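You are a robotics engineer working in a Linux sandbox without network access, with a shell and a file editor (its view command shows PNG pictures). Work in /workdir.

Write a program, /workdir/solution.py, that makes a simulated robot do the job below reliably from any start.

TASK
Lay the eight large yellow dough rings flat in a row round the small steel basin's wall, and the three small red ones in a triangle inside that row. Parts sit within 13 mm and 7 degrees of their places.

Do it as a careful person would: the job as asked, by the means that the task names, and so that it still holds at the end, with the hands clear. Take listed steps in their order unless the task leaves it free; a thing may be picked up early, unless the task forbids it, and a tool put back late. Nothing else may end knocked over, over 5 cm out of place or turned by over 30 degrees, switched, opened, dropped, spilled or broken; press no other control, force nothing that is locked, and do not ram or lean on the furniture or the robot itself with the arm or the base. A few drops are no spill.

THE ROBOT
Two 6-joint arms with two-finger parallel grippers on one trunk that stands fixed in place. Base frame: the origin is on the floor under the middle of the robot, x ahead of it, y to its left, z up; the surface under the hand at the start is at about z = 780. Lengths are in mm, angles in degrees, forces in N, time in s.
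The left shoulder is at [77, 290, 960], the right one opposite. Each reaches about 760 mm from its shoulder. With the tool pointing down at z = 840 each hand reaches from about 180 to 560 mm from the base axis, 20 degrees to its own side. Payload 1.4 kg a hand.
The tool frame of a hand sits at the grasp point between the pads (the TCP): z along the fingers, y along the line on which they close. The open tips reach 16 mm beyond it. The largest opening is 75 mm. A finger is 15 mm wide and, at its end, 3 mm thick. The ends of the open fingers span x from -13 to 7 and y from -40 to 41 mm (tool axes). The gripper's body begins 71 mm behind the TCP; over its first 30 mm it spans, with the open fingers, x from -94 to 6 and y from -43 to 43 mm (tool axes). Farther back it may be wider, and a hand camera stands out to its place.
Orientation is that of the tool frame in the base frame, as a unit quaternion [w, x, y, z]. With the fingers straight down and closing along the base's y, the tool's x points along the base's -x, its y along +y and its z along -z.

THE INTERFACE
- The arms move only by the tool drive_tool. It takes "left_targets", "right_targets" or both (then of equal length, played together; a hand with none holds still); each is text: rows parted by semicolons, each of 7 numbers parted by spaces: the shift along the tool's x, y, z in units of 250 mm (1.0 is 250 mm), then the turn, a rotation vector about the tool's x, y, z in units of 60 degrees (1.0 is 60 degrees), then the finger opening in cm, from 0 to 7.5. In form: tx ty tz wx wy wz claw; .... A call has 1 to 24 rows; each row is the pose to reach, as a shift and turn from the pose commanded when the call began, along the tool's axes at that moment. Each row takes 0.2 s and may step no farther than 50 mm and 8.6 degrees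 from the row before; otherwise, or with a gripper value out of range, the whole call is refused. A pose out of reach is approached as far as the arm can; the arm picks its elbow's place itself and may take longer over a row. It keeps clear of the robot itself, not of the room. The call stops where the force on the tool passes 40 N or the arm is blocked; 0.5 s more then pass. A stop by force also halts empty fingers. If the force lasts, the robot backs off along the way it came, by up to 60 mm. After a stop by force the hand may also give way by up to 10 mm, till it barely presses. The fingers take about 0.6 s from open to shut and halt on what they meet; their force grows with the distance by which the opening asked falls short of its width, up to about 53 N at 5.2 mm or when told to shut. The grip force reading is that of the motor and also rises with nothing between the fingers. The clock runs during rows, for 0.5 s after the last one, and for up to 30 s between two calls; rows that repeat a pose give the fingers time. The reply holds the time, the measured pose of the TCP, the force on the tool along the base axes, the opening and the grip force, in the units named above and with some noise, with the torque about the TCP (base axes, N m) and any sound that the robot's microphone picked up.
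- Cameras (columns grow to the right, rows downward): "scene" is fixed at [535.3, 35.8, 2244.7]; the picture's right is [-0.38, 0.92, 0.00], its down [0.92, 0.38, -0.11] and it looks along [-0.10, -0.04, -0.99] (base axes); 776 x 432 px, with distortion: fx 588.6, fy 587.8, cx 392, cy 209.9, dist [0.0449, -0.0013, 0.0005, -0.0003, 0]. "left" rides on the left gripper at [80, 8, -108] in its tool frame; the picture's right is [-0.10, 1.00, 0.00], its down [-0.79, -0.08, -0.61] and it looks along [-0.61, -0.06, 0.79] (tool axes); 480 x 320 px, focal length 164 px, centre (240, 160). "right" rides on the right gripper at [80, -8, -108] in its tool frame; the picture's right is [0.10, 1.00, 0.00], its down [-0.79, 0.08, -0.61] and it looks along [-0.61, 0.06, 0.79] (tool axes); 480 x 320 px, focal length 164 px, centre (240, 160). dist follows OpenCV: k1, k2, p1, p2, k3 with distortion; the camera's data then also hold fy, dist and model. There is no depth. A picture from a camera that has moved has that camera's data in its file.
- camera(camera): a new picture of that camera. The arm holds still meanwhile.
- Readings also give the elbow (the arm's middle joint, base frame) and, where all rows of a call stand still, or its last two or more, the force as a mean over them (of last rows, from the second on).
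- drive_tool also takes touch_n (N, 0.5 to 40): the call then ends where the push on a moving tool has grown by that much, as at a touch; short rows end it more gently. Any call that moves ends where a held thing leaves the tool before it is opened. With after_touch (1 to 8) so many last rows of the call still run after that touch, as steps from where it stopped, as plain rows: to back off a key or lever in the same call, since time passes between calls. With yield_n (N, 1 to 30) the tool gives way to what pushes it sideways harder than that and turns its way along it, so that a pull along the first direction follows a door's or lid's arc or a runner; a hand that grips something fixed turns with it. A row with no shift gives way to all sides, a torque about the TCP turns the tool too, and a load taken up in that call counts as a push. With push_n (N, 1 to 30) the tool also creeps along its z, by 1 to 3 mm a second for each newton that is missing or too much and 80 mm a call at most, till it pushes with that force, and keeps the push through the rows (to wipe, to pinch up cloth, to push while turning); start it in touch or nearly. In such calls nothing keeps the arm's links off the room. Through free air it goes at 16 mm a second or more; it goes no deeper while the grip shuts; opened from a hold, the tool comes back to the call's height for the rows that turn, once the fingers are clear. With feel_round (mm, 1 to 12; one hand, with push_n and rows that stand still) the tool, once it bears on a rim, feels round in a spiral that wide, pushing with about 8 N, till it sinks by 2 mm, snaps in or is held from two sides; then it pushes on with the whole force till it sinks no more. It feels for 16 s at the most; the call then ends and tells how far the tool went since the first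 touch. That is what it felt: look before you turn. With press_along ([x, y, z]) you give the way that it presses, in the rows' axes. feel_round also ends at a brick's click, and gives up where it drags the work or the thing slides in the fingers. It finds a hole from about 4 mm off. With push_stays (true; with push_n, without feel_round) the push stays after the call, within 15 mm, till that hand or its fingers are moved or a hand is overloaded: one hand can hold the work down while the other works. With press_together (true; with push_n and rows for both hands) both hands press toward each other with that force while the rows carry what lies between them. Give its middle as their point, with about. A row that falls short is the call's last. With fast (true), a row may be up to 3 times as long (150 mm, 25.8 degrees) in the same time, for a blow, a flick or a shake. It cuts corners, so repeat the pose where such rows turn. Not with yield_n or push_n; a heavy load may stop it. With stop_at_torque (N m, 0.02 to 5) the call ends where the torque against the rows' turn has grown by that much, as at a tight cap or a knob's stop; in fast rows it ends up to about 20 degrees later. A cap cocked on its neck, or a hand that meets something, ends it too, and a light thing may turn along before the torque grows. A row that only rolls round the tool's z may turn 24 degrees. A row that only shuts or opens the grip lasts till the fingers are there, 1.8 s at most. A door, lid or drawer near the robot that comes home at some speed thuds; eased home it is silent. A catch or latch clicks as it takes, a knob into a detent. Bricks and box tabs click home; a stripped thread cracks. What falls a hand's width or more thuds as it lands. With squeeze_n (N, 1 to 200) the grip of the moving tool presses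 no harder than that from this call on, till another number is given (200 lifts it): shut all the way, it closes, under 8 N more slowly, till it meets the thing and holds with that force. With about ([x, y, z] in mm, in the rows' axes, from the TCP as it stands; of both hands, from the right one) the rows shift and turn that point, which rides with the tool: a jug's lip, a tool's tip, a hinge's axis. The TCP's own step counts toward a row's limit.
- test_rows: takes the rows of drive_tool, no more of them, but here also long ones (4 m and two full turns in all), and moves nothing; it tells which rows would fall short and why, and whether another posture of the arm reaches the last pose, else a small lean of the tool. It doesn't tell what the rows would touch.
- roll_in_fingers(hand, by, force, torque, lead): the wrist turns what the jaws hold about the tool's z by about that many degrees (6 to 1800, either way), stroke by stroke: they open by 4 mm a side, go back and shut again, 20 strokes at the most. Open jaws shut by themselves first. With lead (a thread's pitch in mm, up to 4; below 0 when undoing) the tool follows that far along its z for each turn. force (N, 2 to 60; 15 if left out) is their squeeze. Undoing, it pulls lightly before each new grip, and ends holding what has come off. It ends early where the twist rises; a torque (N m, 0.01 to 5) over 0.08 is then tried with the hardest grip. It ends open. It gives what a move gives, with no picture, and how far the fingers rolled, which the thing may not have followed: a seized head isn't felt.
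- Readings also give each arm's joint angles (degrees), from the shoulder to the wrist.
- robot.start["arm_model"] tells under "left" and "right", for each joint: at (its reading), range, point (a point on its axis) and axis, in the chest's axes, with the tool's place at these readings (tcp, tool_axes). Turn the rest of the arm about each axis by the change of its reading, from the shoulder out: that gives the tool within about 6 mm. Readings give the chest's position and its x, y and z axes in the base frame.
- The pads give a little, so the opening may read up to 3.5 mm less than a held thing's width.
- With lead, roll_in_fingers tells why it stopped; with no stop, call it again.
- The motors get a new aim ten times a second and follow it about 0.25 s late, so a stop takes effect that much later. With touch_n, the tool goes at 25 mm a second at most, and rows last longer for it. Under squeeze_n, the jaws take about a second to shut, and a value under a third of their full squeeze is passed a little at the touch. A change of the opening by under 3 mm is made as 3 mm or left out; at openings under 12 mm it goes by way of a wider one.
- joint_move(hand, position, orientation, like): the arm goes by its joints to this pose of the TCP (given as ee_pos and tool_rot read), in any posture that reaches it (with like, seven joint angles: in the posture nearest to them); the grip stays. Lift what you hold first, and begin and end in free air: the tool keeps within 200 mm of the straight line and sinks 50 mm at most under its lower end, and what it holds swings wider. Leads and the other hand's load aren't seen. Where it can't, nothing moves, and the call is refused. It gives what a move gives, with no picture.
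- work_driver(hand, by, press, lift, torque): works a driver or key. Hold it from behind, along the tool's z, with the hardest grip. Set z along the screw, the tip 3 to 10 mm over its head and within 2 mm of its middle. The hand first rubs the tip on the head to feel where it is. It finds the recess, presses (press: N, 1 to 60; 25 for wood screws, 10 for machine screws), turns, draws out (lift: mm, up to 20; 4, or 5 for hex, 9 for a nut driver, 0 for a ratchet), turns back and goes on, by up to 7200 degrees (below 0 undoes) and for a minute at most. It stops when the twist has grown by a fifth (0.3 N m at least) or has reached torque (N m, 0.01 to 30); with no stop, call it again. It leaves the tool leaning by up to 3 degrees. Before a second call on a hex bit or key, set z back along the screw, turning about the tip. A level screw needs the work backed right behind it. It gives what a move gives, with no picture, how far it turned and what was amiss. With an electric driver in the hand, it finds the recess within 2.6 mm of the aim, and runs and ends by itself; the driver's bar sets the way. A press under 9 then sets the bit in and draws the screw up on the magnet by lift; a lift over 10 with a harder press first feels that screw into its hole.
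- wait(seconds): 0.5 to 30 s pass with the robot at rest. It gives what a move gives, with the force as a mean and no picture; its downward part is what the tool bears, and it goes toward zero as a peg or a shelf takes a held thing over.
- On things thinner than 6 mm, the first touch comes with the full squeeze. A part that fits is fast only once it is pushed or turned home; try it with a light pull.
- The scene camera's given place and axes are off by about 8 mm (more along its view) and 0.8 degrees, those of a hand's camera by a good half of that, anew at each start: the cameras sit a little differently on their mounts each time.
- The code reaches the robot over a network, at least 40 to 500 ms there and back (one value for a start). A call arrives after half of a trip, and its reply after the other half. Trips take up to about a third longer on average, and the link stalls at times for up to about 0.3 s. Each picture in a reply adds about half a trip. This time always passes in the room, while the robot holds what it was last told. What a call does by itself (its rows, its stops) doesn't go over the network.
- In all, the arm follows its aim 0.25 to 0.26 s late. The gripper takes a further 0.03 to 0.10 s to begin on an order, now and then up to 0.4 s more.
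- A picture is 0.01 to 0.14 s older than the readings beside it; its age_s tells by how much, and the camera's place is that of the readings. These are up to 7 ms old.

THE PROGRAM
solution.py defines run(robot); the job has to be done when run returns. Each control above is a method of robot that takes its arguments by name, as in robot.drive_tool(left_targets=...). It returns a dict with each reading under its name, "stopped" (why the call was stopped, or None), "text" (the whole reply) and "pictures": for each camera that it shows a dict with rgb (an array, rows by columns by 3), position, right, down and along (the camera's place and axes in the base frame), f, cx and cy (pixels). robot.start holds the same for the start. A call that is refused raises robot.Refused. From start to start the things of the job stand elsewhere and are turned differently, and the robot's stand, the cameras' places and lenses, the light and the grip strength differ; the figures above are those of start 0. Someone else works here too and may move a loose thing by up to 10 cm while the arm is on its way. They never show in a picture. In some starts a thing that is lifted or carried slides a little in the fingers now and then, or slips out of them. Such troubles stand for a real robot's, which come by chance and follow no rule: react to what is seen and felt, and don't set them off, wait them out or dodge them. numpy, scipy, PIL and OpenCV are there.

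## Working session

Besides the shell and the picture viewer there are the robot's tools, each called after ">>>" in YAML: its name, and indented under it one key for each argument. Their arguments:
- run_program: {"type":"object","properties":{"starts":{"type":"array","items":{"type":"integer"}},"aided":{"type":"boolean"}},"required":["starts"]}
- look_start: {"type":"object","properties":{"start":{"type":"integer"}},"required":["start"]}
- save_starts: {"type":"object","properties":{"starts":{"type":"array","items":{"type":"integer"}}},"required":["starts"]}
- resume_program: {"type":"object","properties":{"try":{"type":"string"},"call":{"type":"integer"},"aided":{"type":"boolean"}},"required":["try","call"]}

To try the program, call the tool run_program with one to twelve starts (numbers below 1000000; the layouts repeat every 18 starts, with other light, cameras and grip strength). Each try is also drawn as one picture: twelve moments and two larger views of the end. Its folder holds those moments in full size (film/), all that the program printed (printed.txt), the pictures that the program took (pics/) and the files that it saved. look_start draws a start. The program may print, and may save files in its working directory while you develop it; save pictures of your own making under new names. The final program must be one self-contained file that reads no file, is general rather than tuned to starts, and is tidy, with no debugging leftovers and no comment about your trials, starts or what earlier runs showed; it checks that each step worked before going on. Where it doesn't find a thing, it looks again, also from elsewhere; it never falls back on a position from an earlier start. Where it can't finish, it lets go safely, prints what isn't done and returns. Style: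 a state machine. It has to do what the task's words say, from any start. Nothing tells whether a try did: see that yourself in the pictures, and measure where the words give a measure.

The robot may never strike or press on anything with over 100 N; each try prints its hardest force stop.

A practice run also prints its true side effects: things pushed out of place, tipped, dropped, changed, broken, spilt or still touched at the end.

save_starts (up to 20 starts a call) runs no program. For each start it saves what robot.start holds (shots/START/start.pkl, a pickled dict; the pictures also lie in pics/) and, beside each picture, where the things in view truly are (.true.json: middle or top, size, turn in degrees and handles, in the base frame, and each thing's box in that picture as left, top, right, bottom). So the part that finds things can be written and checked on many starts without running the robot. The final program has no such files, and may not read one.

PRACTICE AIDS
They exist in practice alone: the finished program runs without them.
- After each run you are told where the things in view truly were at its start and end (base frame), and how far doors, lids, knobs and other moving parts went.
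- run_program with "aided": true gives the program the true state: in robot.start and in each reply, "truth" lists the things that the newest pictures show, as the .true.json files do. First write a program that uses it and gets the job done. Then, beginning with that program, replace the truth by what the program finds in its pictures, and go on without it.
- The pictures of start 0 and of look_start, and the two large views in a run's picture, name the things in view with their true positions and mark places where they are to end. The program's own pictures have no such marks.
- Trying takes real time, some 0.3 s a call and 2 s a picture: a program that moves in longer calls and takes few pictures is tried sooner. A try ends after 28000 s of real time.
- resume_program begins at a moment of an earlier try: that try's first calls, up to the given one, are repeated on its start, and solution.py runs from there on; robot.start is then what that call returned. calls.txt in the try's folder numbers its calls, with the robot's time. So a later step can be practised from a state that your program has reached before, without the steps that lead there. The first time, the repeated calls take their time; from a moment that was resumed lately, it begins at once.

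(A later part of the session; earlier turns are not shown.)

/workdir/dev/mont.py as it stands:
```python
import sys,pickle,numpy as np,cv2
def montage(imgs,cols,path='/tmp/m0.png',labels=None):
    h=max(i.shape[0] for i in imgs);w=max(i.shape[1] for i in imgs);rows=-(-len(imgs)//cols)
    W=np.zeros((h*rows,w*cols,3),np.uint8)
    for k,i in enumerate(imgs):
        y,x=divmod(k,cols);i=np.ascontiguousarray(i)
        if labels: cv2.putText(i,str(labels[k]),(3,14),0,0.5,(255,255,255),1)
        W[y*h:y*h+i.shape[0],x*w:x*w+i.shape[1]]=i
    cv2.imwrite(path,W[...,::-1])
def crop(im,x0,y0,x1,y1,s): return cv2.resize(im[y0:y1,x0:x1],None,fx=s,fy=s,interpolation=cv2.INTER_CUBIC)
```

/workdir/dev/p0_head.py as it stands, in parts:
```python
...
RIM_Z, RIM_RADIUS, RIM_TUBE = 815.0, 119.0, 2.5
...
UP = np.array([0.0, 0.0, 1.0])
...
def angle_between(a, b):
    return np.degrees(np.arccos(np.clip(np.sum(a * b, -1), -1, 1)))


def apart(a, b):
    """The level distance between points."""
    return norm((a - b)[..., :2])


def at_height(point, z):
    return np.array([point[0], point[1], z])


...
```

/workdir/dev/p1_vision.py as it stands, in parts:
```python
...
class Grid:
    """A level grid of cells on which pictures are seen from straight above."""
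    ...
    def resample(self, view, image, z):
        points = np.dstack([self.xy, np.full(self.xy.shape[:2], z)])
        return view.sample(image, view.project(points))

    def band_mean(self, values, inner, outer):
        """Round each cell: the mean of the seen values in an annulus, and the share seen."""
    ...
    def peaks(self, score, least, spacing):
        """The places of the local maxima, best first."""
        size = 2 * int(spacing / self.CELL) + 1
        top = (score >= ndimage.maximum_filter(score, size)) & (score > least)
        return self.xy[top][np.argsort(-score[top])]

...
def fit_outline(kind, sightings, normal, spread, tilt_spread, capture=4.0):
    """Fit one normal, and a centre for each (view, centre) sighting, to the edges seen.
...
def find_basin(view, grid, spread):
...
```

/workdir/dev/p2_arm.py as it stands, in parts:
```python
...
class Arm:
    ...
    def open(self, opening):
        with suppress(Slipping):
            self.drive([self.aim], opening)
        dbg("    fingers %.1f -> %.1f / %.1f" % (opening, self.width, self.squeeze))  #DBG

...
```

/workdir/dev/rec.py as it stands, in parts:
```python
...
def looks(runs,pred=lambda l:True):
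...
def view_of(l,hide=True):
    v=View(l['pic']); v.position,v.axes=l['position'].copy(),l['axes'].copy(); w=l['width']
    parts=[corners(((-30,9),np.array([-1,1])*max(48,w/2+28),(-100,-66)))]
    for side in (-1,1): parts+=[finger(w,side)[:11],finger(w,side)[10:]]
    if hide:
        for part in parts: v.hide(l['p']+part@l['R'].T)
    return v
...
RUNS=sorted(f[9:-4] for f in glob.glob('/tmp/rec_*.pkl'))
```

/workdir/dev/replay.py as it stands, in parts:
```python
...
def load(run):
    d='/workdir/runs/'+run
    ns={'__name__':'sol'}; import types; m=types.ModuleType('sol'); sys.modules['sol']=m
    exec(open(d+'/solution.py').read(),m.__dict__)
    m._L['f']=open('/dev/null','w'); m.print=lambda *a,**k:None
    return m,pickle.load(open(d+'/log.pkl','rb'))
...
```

```bash
cd /workdir && for s in 1 2 3 4 6 8 10 12 13 15 16 17; do echo "--- $s"; grep -E "^(left|right) seen" runs/042_start$s/dbg.txt | head -14 | cut -c1-190; done; cat dev/rec.py; cat dev/ex_rim.py
```

```text
--- 1
left seen 0 rim [638.  -65.7 823.5] pairs 1 tips [1, 1] mount [-2.9  5.   0.5] offsets [ 0.6  0.3  0.6  0.5 -0.3  0. ] [-12.1   0.9  -0. ]
left seen 8 rim None pairs 6 tips [1, 2] mount [-2.8  4.9  0.9] offsets [ 0.8  1.1 -0.4  0.2  0.1 -0.9] [-17.6   5.4   0.6]
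left seen 8 rim None pairs 5 tips [2, 2] mount [-2.8  4.9  1. ] offsets [ 1.3  0.4  0.3  0.9  0.5 -0.5] [-9.   3.3  2.4]
left seen 5 rim [622.8 -65.5 816.3] pairs 6 tips [2, 2] mount [-2.8  4.9  1. ] offsets [2.  0.3 0.3 1.4 0.8 0.1] [-8.   7.5  3.6]
right seen 4 rim [639.3 -56.1 816.8] pairs 3 tips [1, 0] mount [1.  2.4 1.3] offsets [-0.3 -0.4  0.4  0.3  0.8 -0. ] [-18.3  -3.7   0.1]
right seen 4 rim None pairs 3 tips [1, 1] mount [-1.1  1.6  4.1] offsets [-0.1 -0.1  0.   0.2  0.8  0.2] [-23.8  -6.4   0.4]
right seen 4 rim None pairs 3 tips [1, 1] mount [-1.1  1.6  4.1] offsets [ 0.8 -0.6  0.7 -0.2  1.6  1.1] [-21.5 -12.5  -0.8]
right seen 3 rim [620.1 -67.3 813.7] pairs 4 tips [2, 2] mount [-1.1  1.9  3.6] offsets [ 1.8 -1.7  1.5  0.7  3.   1.9] [-16.  -15.9   0.3]
right seen 2 rim [531.7 -51.7 810.8] pairs 3 tips [2, 2] mount [-1.1  1.9  3.6] offsets [ 0.2  0.  -0.4  0.1  2.   0.9] [-26.4  -5.3  -1.9]
right seen 5 rim [537.5 -48.8 815.1] pairs 3 tips [2, 2] mount [-1.1  1.9  3.6] offsets [-0.3  0.1 -0.7  0.3  1.5  0.4] [-27.   -2.9  -3.1]
right seen 3 rim [537.9 -48.5 814.7] pairs 2 tips [2, 2] mount [-1.1  1.9  3.6] offsets [-0.3  0.2 -0.9  0.6  1.5  0.5] [-26.9  -2.6  -3. ]
right seen 4 rim [537.7 -48.6 815.4] pairs 2 tips [2, 2] mount [-1.1  1.9  3.6] offsets [-0.3  0.2 -0.8  0.5  1.5  0.5] [-26.9  -2.6  -2.8]
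right seen 5 rim [537.6 -48.9 814.8] pairs 3 tips [2, 2] mount [-1.1  1.9  3.6] offsets [-0.3  0.2 -0.7  0.3  1.5  0.4] [-27.   -2.5  -2.6]
right seen 3 rim [537.7 -48.6 814.9] pairs 2 tips [2, 2] mount [-1.1  1.9  3.6] offsets [-0.3  0.2 -0.7  0.3  1.4  0.4] [-27.1  -2.5  -2.5]
--- 2
left seen 0 rim [ 553.2 -147.9  825.2] pairs 1 tips [1, 1] mount [-6.5 -0.7  6.5] offsets [-0.6  0.8  0.3 -0.   0.3 -0. ] [ 7.7 -0.2 -0.2]
left seen 7 rim None pairs 5 tips [2, 2] mount [-5.8 -0.5  7. ] offsets [-0.8  2.4 -1.8  0.4 -0.7 -2. ] [10.8 -2.1  0.8]
left seen 9 rim None pairs 7 tips [3, 3] mount [-5.4 -0.6  7.6] offsets [-1.1  2.1 -1.1  0.1 -1.3 -2.8] [13.8 -6.9  1.2]
left seen 5 rim [ 578.1 -154.7  812.6] pairs 6 tips [3, 3] mount [-5.4 -0.6  7.6] offsets [-0.7  1.3 -0.9  1.3 -1.3 -2.4] [18.2 -3.9  2.7]
right seen 3 rim [ 540.3 -161.1  801.6] pairs 4 tips [1, 1] mount [-1.   0.5  5.3] offsets [ 0.  -0.7 -1.2 -1.2 -0.2  0. ] [ 9.4  1.7 -0.1]
right seen 4 rim None pairs 4 tips [2, 1] mount [-0.6  0.3  4.8] offsets [-0.8 -0.2 -1.8 -1.4  0.   0. ] [-0.7  8.1 -0.1]
right seen 5 rim None pairs 4 tips [2, 2] mount [-0.6  0.3  4.9] offsets [-0.8 -0.3 -1.6 -1.4  0.1  0.2] [-0.7  7.9  0.1]
right seen 1 rim [ 573.6 -146.9  813.2] pairs 1 tips [2, 2] mount [-0.6  0.3  4.9] offsets [-0.7 -0.4 -1.6 -1.4  0.2  0.4] [-0.3  7.3  0.2]
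left seen 0 rim [ 559.7 -153.4  822.8] pairs 1 tips [3, 3] mount [-5.4 -0.6  7.6] offsets [-0.5  0.6  0.1 -0.1  0.2 -0. ] [ 8.6 -1.7 -0.2]
left seen 6 rim None pairs 6 tips [3, 3] mount [-5.4 -0.6  7.6] offsets [-0.5  1.4 -0.9  0.3 -0.5 -2.4] [13.  -3.   0.5]
left seen 10 rim None pairs 7 tips [3, 3] mount [-5.4 -0.6  7.6] offsets [-0.6  1.1 -0.4  0.3 -0.9 -2.5] [17.4 -5.6  1.3]
left seen 6 rim [ 577.6 -154.2  814.1] pairs 6 tips [3, 3] mount [-5.4 -0.6  7.6] offsets [-0.3  0.8 -0.3  1.1 -1.  -2.2] [20.2 -3.1  2.8]
right seen 5 rim [ 543.1 -159.5  798.2] pairs 4 tips [2, 2] mount [-0.6  0.3  4.9] offsets [ 0.1 -0.6 -1.1 -1.3 -0.2  0. ] [10.1  2.5 -0.2]
right seen 5 rim None pairs 4 tips [2, 2] mount [-0.6  0.3  4.9] offsets [-0.7 -0.  -1.9 -1.4  0.5  0.4] [-2.2  8.6  0.1]
--- 3
left seen 2 rim [ 433.6 -142.6  799.5] pairs 3 tips [1, 1] mount [-5.1  2.3  1.6] offsets [ 1.1 -0.8 -0.5  0.2  0.8 -1.6] [-9.8 -6.6  0.4]
left seen 7 rim None pairs 7 tips [1, 2] mount [-5.3  2.2  1.8] offsets [-0.4  1.5 -2.4 -1.4 -0.1 -3.2] [-28.2  -2.4   0.9]
left seen 8 rim None pairs 5 tips [2, 3] mount [-5.3  2.   1.4] offsets [-1.   2.1 -2.3 -2.8 -0.1 -3.7] [-35.5  -3.6   1.2]
left seen 5 rim [ 426.  -163.6  814.2] pairs 6 tips [2, 3] mount [-5.3  2.   1.4] offsets [-0.6  1.5 -1.2 -3.   0.1 -3.1] [-30.7  -1.9   5.4]
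right seen 2 rim [ 431.6 -160.6  810. ] pairs 2 tips [1, 1] mount [-8.   4.6  4.5] offsets [-0.4 -0.5 -0.2  0.3  0.7  0.2] [-15.8   0.5   0.4]
right seen 3 rim None pairs 1 tips [1, 2] mount [-8.1  4.5  4.6] offsets [-0.4 -1.1  0.1  1.1  0.9  0.3] [-10.9   4.1   0.9]
right seen 2 rim None pairs 1 tips [1, 2] mount [-8.1  4.5  4.6] offsets [-0.2 -0.9  0.   0.9  1.1  0.5] [-11.7   3.3   0.8]
right seen 2 rim [ 424.8 -155.4  815.1] pairs 2 tips [2, 3] mount [-8.2  4.6  4.4] offsets [ 0.2 -0.9  0.3  0.2  2.   1.2] [-12.4   4.6   0.3]
--- 4
left seen 0 rim [ 379.9 -149.7  823. ] pairs 1 tips [1, 1] mount [-5.1  2.2  3.4] offsets [-0.9  0.3  0.4  0.3  0.5 -0. ] [ 5.3  8.3 -0.1]
left seen 7 rim None pairs 6 tips [1, 2] mount [-5.   2.2  3.6] offsets [-0.3  1.7 -1.1  0.2  1.2  0.9] [ 2.2 15.2  0.8]
left seen 6 rim None pairs 6 tips [2, 3] mount [-5.1  2.2  3.5] offsets [-0.3  1.6 -0.9  0.3  1.9  0.7] [ 1.4 10.8  1.1]
left seen 6 rim [ 397.8 -135.7  818.9] pairs 7 tips [2, 3] mount [-5.1  2.2  3.5] offsets [-0.1  1.3 -0.1  0.2  1.5  0.9] [ 6.5 13.   4.5]
right seen 3 rim [ 393.  -137.9  819.6] pairs 4 tips [1, 1] mount [-2.   2.4  0.4] offsets [-0.9  0.5  0.   0.6  0.6  1.5] [2.  7.3 0.3]
right seen 4 rim None pairs 2 tips [1, 2] mount [-2.2  2.2  0.9] offsets [ 0.1 -1.   0.6  2.2  0.1  1.4] [18.1  4.8  1.2]
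right seen 1 rim None pairs 1 tips [1, 2] mount [-2.2  2.2  0.9] offsets [ 0.1 -1.   0.6  2.1  0.1  1.8] [16.7  3.9  1. ]
right seen 2 rim [ 396.5 -135.   814.4] pairs 2 tips [1, 2] mount [-2.2  2.2  0.9] offsets [ 0.7 -1.6  0.6  2.8  0.6  2.5] [17.6  2.1  0.8]
right seen 2 rim [ 397.2 -140.1  815. ] pairs 2 tips [2, 3] mount [-2.   1.9  0.7] offsets [ 0.4 -1.5  0.7  2.5  0.4  2.3] [17.   3.4  0.5]
right seen 9 rim [ 397.4 -132.2  812.3] pairs 9 tips [2, 3] mount [-2.   1.9  0.7] offsets [ 0.7  1.3 -0.4  1.8  0.9  2.9] [15.6  6.1  4.1]
right seen 10 rim [ 396.2 -131.3  812.4] pairs 9 tips [2, 3] mount [-2.   1.9  0.7] offsets [ 0.7  1.3 -0.2  1.6  0.9  3. ] [15.6  6.   5.3]
right seen 9 rim [ 396.5 -132.4  812.8] pairs 8 tips [2, 3] mount [-2.   1.9  0.7] offsets [ 0.8  1.3 -0.1  1.5  0.9  3. ] [15.7  5.9  6.2]
right seen 8 rim [ 396.1 -132.6  812.9] pairs 8 tips [2, 3] mount [-2.   1.9  0.7] offsets [0.8 1.4 0.  1.4 0.9 3. ] [15.8  5.9  6.9]
right seen 8 rim [ 395.8 -132.5  813.1] pairs 8 tips [2, 3] mount [-2.   1.9  0.7] offsets [0.8 1.4 0.1 1.3 1.  3. ] [15.8  5.8  7.6]
--- 6
left seen 2 rim [382.9 -38.3 813.7] pairs 1 tips [1, 1] mount [ 3.7  1.6 -0. ] offsets [ 0.1 -0.2 -0.4 -0.3 -0.1 -0. ] [ 1.9 -3.6  0. ]
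left seen 9 rim None pairs 6 tips [1, 2] mount [ 3.8  1.6 -0.1] offsets [-0.2  0.8 -1.5  0.3 -3.6 -4.6] [10.2  6.5  1.6]
left seen 7 rim None pairs 7 tips [2, 3] mount [3.3 1.8 0.4] offsets [-1.3  1.  -0.9 -1.6 -3.5 -5.8] [0.2 1.5 1. ]
left seen 4 rim [379.5 -45.8 817.9] pairs 5 tips [2, 3] mount [3.3 1.8 0.4] offsets [ 0.1 -1.   0.  -0.4 -2.1 -4.3] [8.7 1.6 1.4]
right seen 2 rim [372.4 -45.7 816.5] pairs 3 tips [1, 1] mount [-4.7  2.   3.5] offsets [-0.7  0.3 -0.1  0.2  1.1  0.2] [3.8 6.2 0.1]
right seen 5 rim None pairs 3 tips [2, 2] mount [-4.9  2.2  3.3] offsets [-0.5 -0.1  0.3  0.3  0.7 -0. ] [10.6  6.5  0.2]
right seen 4 rim None pairs 3 tips [2, 2] mount [-4.9  2.2  3.3] offsets [ 0.3 -0.6  1.  -0.1  1.3  0.8] [12.4  4.2 -0.2]
right seen 2 rim [385.5 -43.2 811.4] pairs 2 tips [2, 2] mount [-4.9  2.2  3.3] offsets [-0.1 -0.2  0.7 -0.2  1.   0.5] [10.7  3.9 -0.1]
--- 8
left seen 3 rim [ 560.5 -124.1  811.3] pairs 3 tips [1, 1] mount [-9.2  0.5  3.2] offsets [ 0.5  0.1 -0.1 -0.2 -0.5  0.3] [ 1.8 -6.1 -0. ]
left seen 6 rim None pairs 6 tips [1, 2] mount [-9.   0.6  3.1] offsets [-0.3  1.6 -2.  -0.1 -1.4 -0.9] [ -3.5 -10.1   0.6]
left seen 11 rim None pairs 8 tips [2, 2] mount [-8.9  0.6  3.1] offsets [-0.2  1.2 -1.  -1.1 -1.5 -0.7] [-2.1 -9.5 -0.6]
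left seen 6 rim [ 567.2 -151.4  813.2] pairs 6 tips [2, 2] mount [-8.9  0.6  3.1] offsets [-0.2  1.1 -0.8 -0.9 -1.6 -0.4] [-0.4 -8.3  0.8]
right seen 4 rim [ 559.1 -133.6  809.6] pairs 4 tips [1, 0] mount [-0.5 -2.2 -0.8] offsets [-0.5  0.1 -0.1 -1.2 -0.1  0.1] [ 0.9 -6.9 -0.6]
right seen 4 rim None pairs 3 tips [2, 1] mount [-4.4 -4.1  6.5] offsets [-0.4  0.1 -0.6 -0.3 -0.1  0.4] [-4.6 -7.3  1.1]
right seen 2 rim None pairs 2 tips [2, 1] mount [-4.4 -4.1  6.5] offsets [ 0.6 -0.2 -0.5 -0.   1.   1.3] [ -2.8 -10.3   1.5]
right seen 2 rim [ 570.3 -146.3  809.9] pairs 3 tips [3, 2] mount [-4.3 -4.   6. ] offsets [ 0.4 -0.6  0.4 -0.8  0.5  1.3] [ -3.4 -12.5   1.3]
--- 10
left seen 2 rim None pairs 1 tips [0, 1] mount [-2.4 -5.4  0.2] offsets [-0.1  1.3  0.2 -0.4 -0.3 -0.1] [14.5 -6.7 -0.5]
left seen 10 rim None pairs 6 tips [0, 2] mount [-1.7 -5.   0.5] offsets [-1.4 -0.1  1.2  1.8 -3.3 -1.8] [ 18.8 -18.1   0.5]
left seen 9 rim None pairs 6 tips [1, 3] mount [-6.3 -2.1  9.1] offsets [-1.3  0.7 -0.1  2.6 -3.2 -4.4] [  1.9 -11.5   2.1]
left seen 4 rim [ 499.1 -160.1  819.3] pairs 5 tips [1, 4] mount [-6.3 -2.1  9.1] offsets [-0.8  0.7 -0.1  2.9 -3.2 -4.5] [ 3.4 -7.4  3.6]
left seen 4 rim [ 495.9 -159.2  818.7] pairs 5 tips [2, 5] mount [-6.1 -2.3  8.6] offsets [-1.   0.7 -0.2  2.7 -3.2 -4.9] [ 2.1 -8.3  2.8]
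right seen 1 rim [ 504.4 -143.5  827. ] pairs 1 tips [1, 1] mount [-3.6 -0.   1.2] offsets [-0.6  0.5  0.9  0.6  0.4 -0. ] [ -5.3 -10.1  -0.1]
right seen 3 rim None pairs 3 tips [1, 2] mount [-3.7 -0.   1.3] offsets [-0.4 -0.1  1.2  1.6 -0.4 -1.8] [  4.6 -13.    0.5]
right seen 5 rim None pairs 3 tips [2, 3] mount [-3.7 -0.1  1. ] offsets [-0.5  0.2  1.3  1.1 -0.6 -1.7] [  3.6 -13.5   0.1]
right seen 3 rim [ 495.8 -165.2  814.4] pairs 3 tips [2, 3] mount [-3.7 -0.1  1. ] offsets [ 0.8 -0.5  1.4  1.9  1.  -0.4] [  4.9 -15.5   0.5]
--- 12
left seen 4 rim [ 584.4 -165.9  815.6] pairs 2 tips [1, 1] mount [-2.7  0.6 -1.1] offsets [-0.5  0.4 -0.1 -0.5 -1.4  5.2] [ 2.4 -4.2 -0.2]
left seen 7 rim None pairs 6 tips [1, 2] mount [-2.4  0.7 -1.4] offsets [-1.2  1.7 -2.2  1.3 -2.6  4.8] [  4.9 -12.4   1. ]
left seen 9 rim None pairs 5 tips [2, 2] mount [-2.2  0.6 -1.6] offsets [-1.2  2.  -2.7  1.7 -2.6  5.2] [  5.4 -13.    1.3]
left seen 8 rim [ 591.5 -182.6  812.9] pairs 7 tips [2, 2] mount [-2.2  0.6 -1.6] offsets [-1.2  1.8 -2.6  2.2 -3.   5.2] [  8.4 -11.7   2.4]
right seen 3 rim [ 531.6 -169.1  791. ] pairs 2 tips [1, 0] mount [-4.7 -3.4 -3.4] offsets [ 0.2 -0.8 -1.1 -1.6  0.5 -2.7] [ 3.7 -6.8 -0.2]
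right seen 3 rim None pairs 3 tips [1, 0] mount [-4.7 -3.4 -3.4] offsets [-0.2 -0.7 -1.4 -2.4  0.5 -3.6] [-5.  -5.6 -0.1]
right seen 4 rim None pairs 4 tips [1, 0] mount [-4.7 -3.4 -3.4] offsets [-0.3 -0.7 -1.4 -2.6  0.4 -3.8] [-5.8 -4.5 -0.2]
right seen 2 rim [ 590.3 -173.6  814.6] pairs 2 tips [2, 1] mount [-6.9 -4.  -0.3] offsets [ 0.8 -1.2  0.2 -4.2  0.9 -2.5] [ -5.6 -12.3  -0.1]
right seen 1 rim [ 597.7 -178.2  807.4] pairs 1 tips [3, 2] mount [-6.9 -4.1  0.1] offsets [ 0.3 -1.2  0.3 -4.5  0.2 -2.9] [ -7.1 -10.7   0. ]
right seen 3 rim [ 510.  -194.4  792.6] pairs 2 tips [3, 2] mount [-6.9 -4.1  0.1] offsets [-0.5  0.5 -1.  -4.5 -1.5 -3.1] [-11.  -13.2   2.3]
right seen 2 rim [ 510.  -193.6  792.9] pairs 1 tips [3, 2] mount [-6.9 -4.1  0.1] offsets [-0.5  0.9 -1.9 -3.5 -1.7 -3.1] [-10.5 -14.    1.5]
right seen 2 rim None pairs 1 tips [3, 2] mount [-6.9 -4.1  0.1] offsets [-0.5  0.9 -1.9 -3.5 -1.7 -3.1] [-10.5 -14.    1.5]
right seen 2 rim None pairs 1 tips [3, 2] mount [-6.9 -4.1  0.1] offsets [-0.5  0.9 -1.9 -3.5 -1.7 -3.1] [-10.5 -14.    1.5]
right seen 3 rim [ 505.2 -196.1  789.2] pairs 1 tips [3, 2] mount [-6.9 -4.1  0.1] offsets [-0.5  0.9 -1.9 -3.5 -1.7 -3.1] [-10.5 -14.    1.5]
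--- 13
left seen 3 rim None pairs 1 tips [1, 0] mount [-3.4  1.4 -1.4] offsets [ 0.4  0.9  1.6  0.8 -0.7  1. ] [-16.8  -1.4  -0.3]
left seen 5 rim None pairs 4 tips [1, 1] mount [-12.2  -5.5  16.9] offsets [ 0.5 -3.2  0.3  8.2 -2.5  2.7] [1.8 6.8 3.1]
left seen 8 rim None pairs 6 tips [2, 1] mount [-11.8  -5.3  17.6] offsets [ 0.3 -5.7  2.1  9.5 -2.1  1.5] [ 9.6 -5.5  1.4]
left seen 5 rim [370.5 -22.  819. ] pairs 6 tips [2, 2] mount [-8.2 -2.8 11.3] offsets [ 1.5 -4.3  1.4  9.4 -0.5  2.6] [13.8 -6.9  0.8]
left seen 4 rim [371.8 -20.  811.1] pairs 5 tips [3, 3] mount [-3.3 -0.3  4.2] offsets [ 0.8 -1.6  1.4  6.1 -0.4  2. ] [  6.5 -12.5   1.4]
right seen 2 rim [394.9   3.  818. ] pairs 2 tips [1, 1] mount [-6.  -2.6  3.8] offsets [-0.5 -0.4  0.6  0.4 -0.6  1.9] [-21.8 -19.6   0.1]
right seen 1 rim None pairs 1 tips [1, 2] mount [-6.5 -2.9  4.9] offsets [-0.  -0.3  0.5  0.6 -1.   2.1] [-15.4 -21.6   0.4]
right seen 3 rim None pairs 3 tips [2, 3] mount [-6.1 -3.5  4.6] offsets [-0.3 -0.  -0.4  2.1 -1.2  2.5] [-16.1 -18.4   1.9]
right seen 4 rim [378.3 -18.3 814.8] pairs 2 tips [3, 3] mount [-5.3 -4.1  3.4] offsets [-1.1 -0.  -0.2  1.1 -1.1  0. ] [-20.5 -13.5   0.8]
--- 15
left seen 1 rim [ 497.  -151.1  828.7] pairs 1 tips [1, 1] mount [-5.3 -5.   4.4] offsets [-0.3  1.   0.5  0.2  0.2 -0. ] [ 4.9 -0.7 -0.2]
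left seen 7 rim None pairs 6 tips [1, 2] mount [-5.  -5.1  5.2] offsets [-0.3  2.  -0.5  0.  -0.6 -0. ] [ 8.8 -0.3  0.3]
left seen 12 rim None pairs 7 tips [2, 3] mount [-4.8 -4.5  6.7] offsets [-0.6  1.7 -0.3  0.4 -0.9 -0.6] [ 9.2 -3.1  1. ]
left seen 5 rim [ 504.4 -157.4  815.2] pairs 6 tips [3, 4] mount [-4.5 -4.4  7.7] offsets [-0.4  1.5 -0.1  0.8 -1.1 -0.3] [11.1 -0.4  4.4]
left seen 5 rim [ 500.3 -157.4  816.1] pairs 5 tips [4, 5] mount [-4.5 -4.3  7.9] offsets [-0.4  1.5  0.3  0.6 -1.1 -0.2] [13.  -0.9  6.6]
right seen 3 rim [ 496.3 -149.5  817.5] pairs 3 tips [1, 1] mount [-4.6  1.3  4.9] offsets [-0.8 -0.  -0.   0.1 -0.1  1.1] [ 1.3 -4.9  0.1]
right seen 6 rim None pairs 3 tips [2, 2] mount [-4.8  1.   4.7] offsets [-0.1 -0.  -0.2  1.  -0.   1.4] [ 8.1 -8.4  1.2]
right seen 2 rim None pairs 1 tips [2, 2] mount [-4.8  1.   4.7] offsets [ 0.1 -0.  -0.2  1.   0.1  1.5] [ 7.5 -9.2  1.1]
right seen 1 rim [ 506.2 -157.   814.7] pairs 2 tips [2, 2] mount [-4.8  1.   4.7] offsets [-0.1 -0.1 -0.2  1.  -0.1  1.3] [ 7.3 -8.7  1.1]
--- 16
left seen 1 rim [ 462.8 -161.   824.7] pairs 2 tips [1, 1] mount [-5.4 -0.3 -0.7] offsets [ 0.5  0.4  0.7  0.9  0.5 -1. ] [-7.   1.8  0.1]
left seen 6 rim None pairs 6 tips [1, 2] mount [-5.2 -0.3 -0.5] offsets [-0.5  0.3  0.5  0.9 -1.1 -0.3] [-8.1  0.8  0.8]
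left seen 9 rim None pairs 8 tips [2, 3] mount [-4.7 -0.3 -0.4] offsets [-0.5 -0.7  1.6  0.7 -2.  -0.3] [-1.2 -0.3  1.5]
left seen 4 rim [ 450.6 -155.4  820.7] pairs 5 tips [2, 3] mount [-4.7 -0.3 -0.4] offsets [-0.3 -0.5  1.6  0.7 -2.  -0.2] [-0.7  0.5  2.7]
right seen 2 rim [ 461.9 -146.4  813.4] pairs 2 tips [1, 1] mount [ 3. -5.  4.] offsets [-0.6 -0.7 -0.3  0.2 -0.9  2.8] [-14.4  -7.1   0.4]
right seen 3 rim None pairs 2 tips [2, 1] mount [ 3.1 -5.   4.2] offsets [ 1.1  0.8 -1.  -1.3 -0.6  4. ] [-16.6 -21.9  -0.6]
right seen 2 rim None pairs 1 tips [3, 1] mount [ 3.2 -5.   4.3] offsets [ 0.1  0.3 -0.7 -1.  -0.9  4.5] [-20.3 -17.6  -0.5]
right seen 3 rim [ 451.8 -160.3  817. ] pairs 2 tips [3, 2] mount [ 3.6 -4.8  3.2] offsets [ 0.5  0.3 -1.2  0.2 -0.1  4.9] [-20.3 -16.7   0.4]
--- 17
left seen 0 rim [ 341.3 -140.   814.9] pairs 1 tips [0, 1] mount [-7.  -3.7 -2.8] offsets [-0.6  0.7 -0.1 -0.3  0.3 -0. ] [14.5 -8.6 -0.3]
left seen 7 rim None pairs 3 tips [0, 2] mount [-6.4 -3.8 -2.4] offsets [-0.2  0.2  0.3 -0.3  1.1 -3.1] [ 13.2 -10.7  -0.6]
left seen 7 rim None pairs 7 tips [1, 3] mount [-13.2  -0.4   8.8] offsets [-0.4  1.1 -0.5 -1.1  3.1 -4.1] [-7.4 -8.4  0.5]
left seen 5 rim None pairs 5 tips [2, 4] mount [-13.2  -0.3   9. ] offsets [-0.3  1.  -0.5 -0.7  3.1 -4.2] [-6.8 -9.7  0.8]
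right seen 3 rim None pairs 2 tips [1, 1] mount [-9.1 -2.5 12.1] offsets [-0.4 -0.9 -1.3 -0.5 -1.2  2.8] [-3.   2.2  0.4]
right seen 4 rim None pairs 2 tips [2, 2] mount [-9.1 -2.7 11.7] offsets [ 0.3  0.  -1.6 -1.1 -1.   4.7] [ -9.1 -10.4   0. ]
right seen 3 rim None pairs 2 tips [2, 2] mount [-9.1 -2.7 11.7] offsets [ 0.3 -0.6 -0.7 -1.8 -1.1  5. ] [ -9.6 -12.7  -0.5]
right seen 3 rim [ 360.4 -156.2  816.1] pairs 2 tips [2, 2] mount [-9.1 -2.7 11.7] offsets [-0.2 -0.5 -0.5 -2.6 -1.6  4.8] [-11.6 -11.6  -1.2]
right seen 2 rim None pairs 1 tips [2, 2] mount [-9.1 -2.7 11.7] offsets [ 0.3  1.6 -1.8 -1.5 -0.9  5.6] [-10.7  -9.8   4.2]
from mont import *
import glob
exec(''.join(open(f).read() for f in ('p0_head.py','p1_vision.py','p2_arm.py','p3_plan.py')))
np.set_printoptions(precision=1,suppress=True,linewidth=190)
def dbg(*a): pass
dbg_held=dbg
def looks(runs,pred=lambda l:True):
    for run in runs:
        rec=pickle.load(open('/tmp/rec_%s.pkl'%run,'rb')); st,log=pickle.load(open('/workdir/runs/%s/log.pkl'%run,'rb'))
        k,c=rec['off']
        for l in rec['looks']:
            if not pred(l): continue
            r=log[l['call']][2]; T=r.get('truth'); T=T.get('things',T) if isinstance(T,dict) else T
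            def off(p): z=k*complex(p[0],p[1])+c; return np.array([z.real,z.imag,p[2]])
            l.update(run=run,pic=r['pictures'][l['side']],truth=[(x['name'],np.array(x['centre']),off(x['centre']),x.get('tilt'),x) for x in T or [] if 'centre' in x and ('dough ring' in x['name'] or 'small steel basin' in x['name'])],squeeze=log[l['call']-1][2].get(l['side']+'_gripper_force'),start=st)
            l['R']=l['axes']@l['mount_axes'].T; l['p']=l['position']-l['R']@l['mount']
            yield l
def view_of(l,hide=True):
    v=View(l['pic']); v.position,v.axes=l['position'].copy(),l['axes'].copy(); w=l['width']
    parts=[corners(((-30,9),np.array([-1,1])*max(48,w/2+28),(-100,-66)))]
    for side in (-1,1): parts+=[finger(w,side)[:11],finger(w,side)[10:]]
    if hide:
        for part in parts: v.hide(l['p']+part@l['R'].T)
    return v
def draw(im,v,pts,col,S,o=(0,0)):
    for p in v.project(pts):
        if np.isfinite(p).all() and abs(p).max()<5000: cv2.circle(im,(int((p[0]+.5-o[0])*S),int((p[1]+.5-o[1])*S)),1,col,-1)
RUNS=sorted(f[9:-4] for f in glob.glob('/tmp/rec_*.pkl'))
"""Collect, per run: every hand look (call, side, joints, pose) and every line-up with its truth."""
from replay import *
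import time
for run in sys.argv[1:]:
    t0=time.time(); m,data=load(run); rec={'looks':[],'line':[]}
    look0=m.Arm.look
    def look(self):
        v=look0(self); v.call=m.fake.i-1; job=m._L['job']
        rec['looks'].append(dict(call=v.call,side=self.side,joints=self.joints.copy(),position=v.position.copy(),axes=v.axes.copy(),offsets=self.offsets.copy(),shift=self.shift.copy(),mount=self.mount.copy(),mount_axes=self.mount_axes.copy(),width=self.width,basin=job.table.basin.copy(),
            held=self.held and (self.held.kind,self.gripped.centre.copy(),self.gripped.normal.copy()),state=sys._getframe(1).f_code.co_name+'/'+sys._getframe(2).f_code.co_name,
            rings=[(r.kind,r.centre.copy(),r.normal.copy()) for r in job.table.rings],place=job.transfer and job.transfer.place.copy()))
        return v
    m.Arm.look=look
    job=play(m,data)
    o=m._L['off']; a=o(np.zeros(3)); b=o(np.array([1.,0,0]))-a; rec['off']=(complex(*b[:2]),complex(*a[:2]))
    pickle.dump(rec,open('/tmp/rec_%s.pkl'%run,'wb')); print(run,len(rec['looks']),m.fake.i,len(data[1]),'%.0fs'%(time.time()-t0),flush=True)
```

```bash
cd /workdir && cat dev/replay.py; cat dev/t_plan.py; cat dev/v_look.py; python - <<'E'
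import pickle,numpy as np
s,l=pickle.load(open('runs/042_start12/log.pkl','rb'))
print(np.array(s['arm_model']['right']['range']))
E
```

```text
"""replay(run) -> module namespace, with a fake robot that feeds the logged replies."""
import pickle,os,sys,numpy as np
class End(BaseException): pass
class Fake:
    class Refused(Exception): pass
    def __init__(s,start,log,upto=10**9): s.start,s.log,s.i,s.upto=start,log,0,upto
    def __getattr__(s,name):
        def call(**kw):
            if s.i>=min(len(s.log),s.upto): raise End()
            n,k,r=s.log[s.i]; assert n==name,(s.i,n,name); s.i+=1; return r
        return call
def load(run):
    d='/workdir/runs/'+run
    ns={'__name__':'sol'}; import types; m=types.ModuleType('sol'); sys.modules['sol']=m
    exec(open(d+'/solution.py').read(),m.__dict__)
    m._L['f']=open('/dev/null','w'); m.print=lambda *a,**k:None
    return m,pickle.load(open(d+'/log.pkl','rb'))
def play(m,data,upto=10**9):
    fake=Fake(*data,upto); m.fake=fake
    job=m._L['job']=m.Job(m._Spy(fake))
    try: job.run()
    except (End, KeyError): pass
    return job
from mont import *
import json,time,types
exec(''.join(open(f).read() for f in ('p0_head.py','p1_vision.py','p2_arm.py','p3_plan.py','p4_job.py','p5_dbg.py')))
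np.set_printoptions(precision=0,suppress=True,linewidth=170)
dbg=dbg_transfer=lambda *a:None
for s in map(int,sys.argv[1:]):
    st=pickle.load(open(f'/workdir/shots/{s}/start.pkl','rb'));T=json.load(open(f'/workdir/shots/{s}/pics/000_scene.true.json'))['things']
    st.setdefault('stopped',None)
    job=Job(types.SimpleNamespace(start=st))
    v=View(st['pictures']['scene']);b=find_basin(v,Grid(*WORKSPACE),(30,30,1.5)).centre;t=job.table=Table(v,at_height(b,RIM_Z))
    off=at_height(b-[x for x in T if 'basin' in x['name']][0]['centre'],0)
    for a in job.arms: a.shift=off.copy()
    for x in T:
        if 'dough ring' in x['name'] and apart(np.array([r.centre for r in t.rings]),np.array(x['centre'])+off).min()>25:
            t.rings.append(t.resting('red' if 'red' in x['name'] else 'yellow',np.array(x['centre'])+off))
    out=[];t0=time.time()
    for k in range(30):
        if job.decide() is not State.APPROACH: break
        tr=job.transfer;arm=tr.arm;tr.ring.tries+=1
        arm.held=tr.ring.in_tool(tr.grip.position,tr.grip.rotation);t.rings.remove(tr.ring);arm.opening=GRIP[tr.ring.kind]
        R=plan_drop(arm,t,tr.place)
        sl=arm.held.carried(np.zeros(3),R).tilt if R is not None else -1
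        final=apart(t.places(tr.ring.kind),tr.place).min()<1
        out.append('%s%s%.0f%s%s'%(arm.side[0].upper() if final else arm.side[0],'' if final else ('b' if t.holds(tr.place) else 'w'),tr.cost,'' if sl<12 and sl>=0 else '(s%d)'%sl,'[%.0f,%.0f]'%_clear(arm,t,tr.place,R) if R is not None and min(_clear(arm,t,tr.place,R))<4 else ''))
        t.rings.append(Ring(tr.ring.kind,tr.place,tries=tr.ring.tries));arm.held=None
    vp=[viewpoint(a,t,t.basin,0) is not None for a in job.arms]
    print(s,b[:2]-off[:2],'placed',sum(map(t.is_placed,t.rings)),'%.0fs'%(time.time()-t0),vp,' '.join(out),flush=True)
"""v_look.py RUN call call ... : hand pictures with the fitted outlines."""
from mont import *
from replay import *
run=sys.argv[1]; want=list(map(int,sys.argv[2:])); m,data=load(run); out={}
def draw(im,v,pts,col,S):
    for p in v.project(pts):
        if np.isfinite(p).all() and abs(p).max()<5000: cv2.circle(im,(int((p[0]+.5)*S),int((p[1]+.5)*S)),1,col,-1)
S=1.5
def canvas(v):
    k=getattr(v,'call',None)
    if k in want and k not in out: out[k]=cv2.resize(data[1][k][2]['pictures'][v.cam]['rgb'],None,fx=S,fy=S,interpolation=cv2.INTER_CUBIC)
    return out.get(k)
look0=m.Arm.look
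def look(self):
    v=look0(self); v.call=m.fake.i-1; v.cam=self.side; canvas(v); return v
m.Arm.look=look
def wrap(name,col):
    f=getattr(m,name)
    def g(view,*a,**k):
        r=f(view,*a,**k); im=canvas(view)
        if im is not None:
            if name=='locate_basin':
                draw(im,view,m.outline(view.position,a[0],m.UP,m.RIM_RADIUS,m.RIM_TUBE,60)[0][:60],(255,0,255),S)
                if r: draw(im,view,m.outline(view.position,r.centre,m.UP,m.RIM_RADIUS,m.RIM_TUBE,120)[0][:120],col,S)
            elif r: draw(im,view,m.outline(view.position,r.centre,r.normal,r.radius,m.TUBE,30)[0],col,S)
        return r
    setattr(m,name,g)
wrap('locate_basin',(0,255,0)); wrap('locate_ring',(0,120,255))
play(m,data,max(want)+2)
montage([out[k] for k in want if k in out],2,labels=[k for k in want if k in out]); print([k for k in want if k in out])
[[-148.  173.]
 [ -88.  118.]
 [   0.    0.]
 [   2.  175.]
 [ -88.   88.]
 [   2.  178.]
 [-118.  118.]]
```

```bash
cd /workdir/dev && cat mont.py; cat t_rim3.py; ls /tmp/rec_*; cat > t_cal0.py <<'E'
from rec import *
import time
def find_basin2(view, grid, spread, tilt_spread, captures):
    values = grid.resample(view, view.maps["steel"], RIM_Z)
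    edge = RIM_RADIUS + RIM_TUBE
    wall, seen = grid.band_mean(values, edge - 9, edge - 2)
    around, _ = grid.band_mean(values, edge + 2, edge + 9)
    seeds = list(grid.peaks((wall - around) * (seen > 0.4), 0.25, 20)[:3])
    disc, seen = grid.band_mean(values, 0, edge)
    around, _ = grid.band_mean(values, edge, edge+25)
    seeds += list(grid.peaks((disc - around) * (seen > 0.4), 0.25, 40)[:1])
    out=[]
    for seed in seeds:
        c,n=at_height(seed,RIM_Z),UP
        for cap in captures:
            cs,n,q,s=fit_outline("steel",[(view,c)],n,spread,tilt_spread,cap); c=cs[0]
        out.append((q[0],s[0],c,n))
    return out
for l in looks(RUNS,lambda l:l['state'].startswith('calibrate')):
    if apart(l['position'],l['basin'])>400: continue
    v=view_of(l); g=Grid(l['basin']-230,l['basin']+230)
    o=find_basin2(v,g,(30,30,30),5.0,(20,8))
    old=find_basin(v,g,(30,30,30))
    print(l['run'][9:],l['side'][0],l['call'],'d%.0f'%apart(l['position'],l['basin']),'old',old and old.centre-l['basin'],'|',' '.join('q%.2f s%.1f %s t%.1f;'%(q,s,c-l['basin'],angle_between(n,UP)) for q,s,c,n in sorted(o,key=lambda x:-x[0]*x[1])[:2]))
E
export OMP_NUM_THREADS=1; python t_cal0.py | cut -c1-170
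```

```text
import sys,pickle,numpy as np,cv2
def montage(imgs,cols,path='/tmp/m0.png',labels=None):
    h=max(i.shape[0] for i in imgs);w=max(i.shape[1] for i in imgs);rows=-(-len(imgs)//cols)
    W=np.zeros((h*rows,w*cols,3),np.uint8)
    for k,i in enumerate(imgs):
        y,x=divmod(k,cols);i=np.ascontiguousarray(i)
        if labels: cv2.putText(i,str(labels[k]),(3,14),0,0.5,(255,255,255),1)
        W[y*h:y*h+i.shape[0],x*w:x*w+i.shape[1]]=i
    cv2.imwrite(path,W[...,::-1])
def crop(im,x0,y0,x1,y1,s): return cv2.resize(im[y0:y1,x0:x1],None,fx=s,fy=s,interpolation=cv2.INTER_CUBIC)
from rec import *
S=pickle.load(open('/tmp/rimset.pkl','rb'))
for s in S: v=View.__new__(View); v.__dict__=s['v']; s['v']=v
for ts,sp in ((0.7,(6,6,3)),(0.1,(6,6,3)),(2,(6,6,3)),(5,(10,10,10))):
    E=[]
    for s in S:
        c,n,q,seen=fit_outline('steel',[(s['v'],s['basin'])],UP,sp,ts,10.0)
        rel=turn(np.cross(n,UP))@(s['held']-c[0]); f=unit(at_height(s['v'].axes[:,2],0)); F=np.array([f,np.cross(UP,f),UP])
        E.append([*(F@(rel-s['true'])),*np.degrees(F[:2]@n),q[0],seen[0]])
    E=np.array(E); ok=E[:,5]>0.45
    print(ts,sp,ok.sum(),'rms',np.sqrt((E[ok,:5]**2).mean(0)),'mean',E[ok,:5].mean(0),'p95',np.percentile(abs(E[ok,:3]),95,axis=0))
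    if ts in(0.7,5):
        for run in RUNS:
            for side in('left','right'):
                k=ok&np.array([s['run']==run and s['side']==side for s in S])
                if k.sum()>3: print('   ',run[4:],side[0],k.sum(),'mean',E[k].mean(0),'sd',E[k,:5].std(0))
/tmp/rec_042_start1.pkl
/tmp/rec_042_start10.pkl
/tmp/rec_042_start12.pkl
/tmp/rec_042_start13.pkl
/tmp/rec_042_start15.pkl
/tmp/rec_042_start16.pkl
/tmp/rec_042_start17.pkl
/tmp/rec_042_start2.pkl
/tmp/rec_042_start3.pkl
/tmp/rec_042_start4.pkl
/tmp/rec_042_start6.pkl
/tmp/rec_042_start8.pkl
1 l 7 d238 old [18.3  0.   8.5] | q0.84 s0.9 [17.8  0.3  9.2] t2.0; q0.84 s0.9 [17.8  0.3  9.2] t2.0;
1 l 23 d385 old [3.1 0.3 1.3] | q0.80 s0.9 [3.2 0.2 1.2] t0.2; q0.80 s0.9 [3.2 0.2 1.2] t0.2;
1 r 28 d240 old [19.6  9.7  1.8] | q0.77 s0.9 [19.6  9.7  1.7] t1.1; q0.77 s0.9 [19.6  9.7  1.7] t1.1;
1 r 33 d355 old None | 
1 r 44 d355 old [ 0.3 -1.5 -1.3] | q0.77 s0.9 [ 0.4 -1.4 -1.4] t0.4; q0.77 s0.9 [ 0.4 -1.4 -1.4] t0.4;
10 l 7 d242 old None | q0.84 s0.9 [ 6.8 13.1 19.7] t2.8; q0.08 s0.5 [-260.7 -133.7   -6.9] t4.4;
10 l 23 d375 old [4.3 3.2 4.3] | q0.70 s0.9 [4.9 1.9 3.5] t2.1; q0.70 s0.9 [4.9 1.9 3.5] t2.1;
10 l 28 d379 old [1.1 4.1 3.7] | q0.78 s0.8 [1.  4.1 3.9] t2.6; q0.78 s0.8 [1.1 4.1 3.9] t2.6;
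10 r 35 d238 old [ 9.6 19.8 12. ] | q0.80 s0.9 [ 8.6 19.4 13.3] t3.0; q0.80 s0.9 [ 8.6 19.4 13.3] t3.0;
10 r 41 d235 old None | 
10 r 47 d381 old None | q0.91 s0.3 [-1.1 -2.9 -2.9] t0.5; q0.03 s0.4 [-192.8 -160.1   -7. ] t3.5;
10 r 52 d295 old [ 1.1 -2.  -0.6] | q0.78 s0.9 [ 1.  -2.  -0.5] t0.2; q0.78 s0.9 [ 1.  -2.  -0.5] t0.2;
12 l 7 d240 old [-3.9  9.9  0.6] | q0.87 s1.0 [-4.   9.8  0.5] t5.3; q0.87 s1.0 [-4.   9.8  0.5] t5.3;
12 l 23 d377 old [ 3.1 -6.7 -2.1] | q0.82 s0.9 [ 4.3 -8.9 -3.4] t1.6; q0.82 s0.9 [ 4.3 -8.9 -3.4] t1.6;
12 r 28 d237 old [-56.8   6.7 -24. ] | q0.82 s1.0 [-20.5   9.6 -30.2] t6.6; q0.82 s1.0 [-20.5   9.6 -30.2] t6.6;
12 r 33 d268 old None | 
12 r 44 d305 old [ 2.   2.2 -0.4] | q0.78 s0.9 [ 3.1  3.  -1.5] t1.9; q0.78 s0.9 [ 3.1  3.  -1.5] t1.9;
12 r 49 d254 old [ 9.3 -2.4 -7.6] | q0.94 s0.7 [ 9.4 -2.3 -7.7] t0.6; q0.94 s0.7 [ 9.4 -2.3 -7.7] t0.6;
13 l 7 d240 old None | q0.84 s0.9 [19.9 -3.6 30.7] t5.1; q0.11 s0.4 [-262.5  -26.9   27.5] t27.0;
13 l 18 d305 old None | 
13 l 23 d348 old [-3.2 -4.3  4. ] | q0.77 s0.9 [-3.  -4.6  3.7] t1.9; q0.77 s0.9 [-3.  -4.6  3.7] t1.9;
13 l 28 d359 old [-1.8 -2.2 -3.9] | q0.85 s0.7 [-13.3  10.3   5. ] t2.8; q0.85 s0.7 [-13.3  10.4   5. ] t2.8;
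13 r 35 d239 old [21.2 20.7  3. ] | q0.69 s0.9 [21.4 20.9  2.8] t1.6; q0.69 s0.9 [21.4 20.9  2.8] t1.6;
13 r 41 d267 old None | q0.93 s0.3 [ 19.8  -0.5 -15.8] t1.6;
13 r 47 d400 old [ 17.9  10.7 -17.7] | q0.86 s0.5 [ 9.1  1.3 -9.6] t2.6; q0.85 s0.5 [ 8.2  0.4 -9. ] t2.7;
13 r 52 d314 old [ 4.7 -0.5 -0.2] | q0.71 s0.9 [ 5.1  0.1 -0.9] t2.3; q0.71 s0.9 [ 5.1  0.1 -0.9] t2.3;
15 l 8 d240 old [-7.7  4.5 13.7] | q0.82 s0.9 [-8.   4.9 14.3] t1.6; q0.82 s0.9 [-8.   4.9 14.3] t1.6;
15 l 24 d387 old [-0.2 -1.8  0.2] | q0.83 s0.9 [ 0.6 -3.4 -0.7] t1.5; q0.83 s0.9 [ 0.6 -3.4 -0.7] t1.5;
15 l 29 d388 old [-4.4 -1.8  1.1] | q0.79 s0.8 [-3.7 -2.8  0.6] t2.0; q0.79 s0.8 [-3.7 -2.7  0.6] t2.0;
15 r 36 d239 old [-8.4  6.1  2.5] | q0.78 s1.0 [-8.5  6.   2.7] t1.0; q0.78 s1.0 [-8.5  6.   2.7] t1.0;
15 r 42 d264 old None | 
15 r 50 d310 old [ 1.5 -1.4 -0.2] | q0.67 s0.9 [ 1.6 -1.3 -0.4] t0.4; q0.67 s0.9 [ 1.6 -1.3 -0.4] t0.4;
16 l 8 d239 old [12.5 -3.2  9.7] | q0.86 s0.9 [12.1 -2.7 10.4] t1.6; q0.86 s0.9 [12.1 -2.7 10.4] t1.6;
16 l 24 d383 old [0.3 2.4 5.7] | q0.82 s0.9 [0.4 1.9 5.5] t1.3; q0.82 s0.9 [0.4 1.9 5.5] t1.3;
16 r 30 d238 old [11.6 11.4 -1.6] | q0.73 s1.0 [12.3 11.9 -2.2] t2.6; q0.73 s1.0 [12.3 11.9 -2.2] t2.6;
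16 r 36 d249 old None | 
16 r 47 d316 old [ 1.5 -2.5  1.9] | q0.74 s0.9 [ 1.2 -2.7  2.2] t1.0; q0.74 s0.9 [ 1.2 -2.7  2.2] t1.0;
17 l 7 d241 old [-20.7  12.2  -0.1] | q0.81 s1.0 [-20.7  12.3  -0.1] t5.0; q0.81 s1.0 [-20.7  12.3  -0.1] t5.0;
17 r 30 d227 old None | q0.74 s1.0 [-12.2 -11.5  -9.7] t5.5; q0.74 s1.0 [-12.2 -11.5  -9.7] t5.5;
17 r 36 d200 old None | 
17 r 42 d370 old None | q0.26 s0.3 [-60.8  17.2 -10.7] t21.9;
17 r 44 d252 old [-1.6 -4.   1.1] | q0.72 s0.9 [-1.4 -3.9  0.8] t1.1; q0.72 s0.9 [-1.4 -3.9  0.8] t1.1;
2 l 8 d241 old [-19.2   1.5  10.2] | q0.87 s1.0 [-19.3   1.6  10.4] t1.6; q0.87 s1.0 [-19.3   1.6  10.4] t1.6;
2 l 24 d383 old [ 5.7 -5.3 -2.4] | q0.86 s0.9 [ 6.7 -6.8 -3.3] t1.3; q0.86 s0.9 [ 6.7 -6.8 -3.3] t1.3;
2 r 30 d238 old [-32.1 -11.7 -13.4] | q0.78 s1.0 [-17.9  -6.2 -13.3] t4.5; q0.78 s1.0 [-17.9  -6.2 -13.3] t4.5;
2 r 36 d289 old None | 
2 r 47 d324 old [ 1.2  2.5 -1.8] | q0.67 s0.9 [ 2.1  3.1 -2.6] t1.8; q0.67 s0.9 [ 2.1  3.1 -2.6] t1.8;
2 l 53 d241 old [-12.7  -4.1   7.8] | q0.86 s1.0 [-12.8  -3.9   8. ] t1.5; q0.86 s1.0 [-12.8  -3.9   8. ] t1.5;
2 l 60 d385 old [ 5.2 -4.9 -0.9] | q0.85 s0.9 [ 6.  -6.1 -1.8] t1.4; q0.85 s0.9 [ 6.  -6.1 -1.8] t1.4;
2 r 65 d240 old [-29.3 -10.1 -16.8] | q0.82 s1.0 [-15.   -4.1 -17.1] t4.5; q0.82 s1.0 [-15.   -4.1 -17.1] t4.5;
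2 r 68 d291 old None | 
2 r 73 d324 old [ 1.9  1.3 -1.9] | q0.71 s0.9 [ 3.2  2.4 -3. ] t2.0; q0.71 s0.9 [ 3.2  2.4 -3. ] t2.0;
3 l 7 d240 old [  7.6  15.  -15.5] | q0.84 s1.0 [  8.5  14.2 -17.1] t4.7; q0.84 s1.0 [  8.5  14.2 -17.1] t4.7;
3 r 28 d238 old [ 5.6 -3.  -5. ] | q0.83 s1.0 [ 5.8 -2.9 -5.3] t1.2; q0.83 s1.0 [ 5.8 -2.9 -5.3] t1.2;
3 r 34 d223 old None | q0.15 s0.9 [ -77.9 -286.9  -88. ] t32.6;
3 r 40 d384 old None | q0.37 s0.3 [ 15.5 -11.4 -14.4] t11.3;
3 r 45 d293 old [-1.2  2.1  0.1] | q0.84 s0.9 [-1.1  2.3 -0.2] t0.8; q0.84 s0.9 [-1.1  2.3 -0.2] t0.8;
4 l 7 d240 old [-16.6 -15.4   8. ] | q0.86 s0.9 [-16.7 -15.    8.4] t1.7; q0.86 s0.9 [-16.7 -15.    8.4] t1.7;
4 l 23 d396 old [ 1.3 -1.4  3.9] | q0.81 s0.9 [ 1.4 -1.8  3.7] t1.0; q0.81 s0.9 [ 1.4 -1.8  3.7] t1.0;
4 r 28 d239 old [-3.5 -3.6  4.6] | q0.81 s1.0 [-3.7 -3.8  5. ] t1.1; q0.81 s1.0 [-3.7 -3.8  5. ] t1.1;
4 r 34 d236 old None | 
4 r 45 d307 old [ 0.  -0.7 -0.6] | q0.74 s0.9 [ 0.4 -0.3 -1.2] t1.2; q0.74 s0.9 [ 0.4 -0.3 -1.2] t1.2;
4 r 50 d293 old [ 0.7 -5.8  0. ] | q0.82 s0.8 [ 0.7 -5.8 -0. ] t1.2; q0.82 s0.8 [ 0.7 -5.8 -0. ] t1.2;
6 l 8 d240 old [-3.2  4.  -1.3] | q0.83 s1.0 [-2.7  3.5 -2.2] t2.3; q0.83 s1.0 [-2.7  3.5 -2.2] t2.3;
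6 r 31 d239 old [-13.8  -3.4   1.5] | q0.76 s1.0 [-13.8  -3.4   1.5] t0.7; q0.76 s1.0 [-13.8  -3.4   1.5] t0.7;
6 r 37 d259 old None | q0.97 s0.3 [  0.8  -3.8 -11.4] t0.2;
6 r 45 d346 old [-0.6 -0.9 -3.6] | q0.77 s0.8 [-0.2 -0.4 -4.2] t0.7; q0.77 s0.8 [-0.2 -0.4 -4.2] t0.7;
8 l 7 d242 old [-6.  20.9 -3.7] | q0.90 s1.0 [-5.6 20.7 -4.3] t1.6; q0.90 s1.0 [-5.6 20.7 -4.3] t1.6;
8 l 23 d384 old [ 0.7 -6.3 -1.8] | q0.89 s0.9 [ 1.8 -7.9 -2.7] t0.9; q0.89 s0.9 [ 1.8 -7.9 -2.7] t0.9;
8 r 28 d238 old [-7.4 11.4 -5.4] | q0.75 s1.0 [-6.9 11.6 -6.1] t1.8; q0.75 s1.0 [-6.9 11.6 -6.1] t1.8;
8 r 34 d324 old None | 
8 r 45 d343 old [ 3.8 -1.3 -5.1] | q0.70 s0.9 [ 4.8 -0.6 -5.8] t1.2; q0.70 s0.9 [ 4.8 -0.6 -5.8] t1.2;
```

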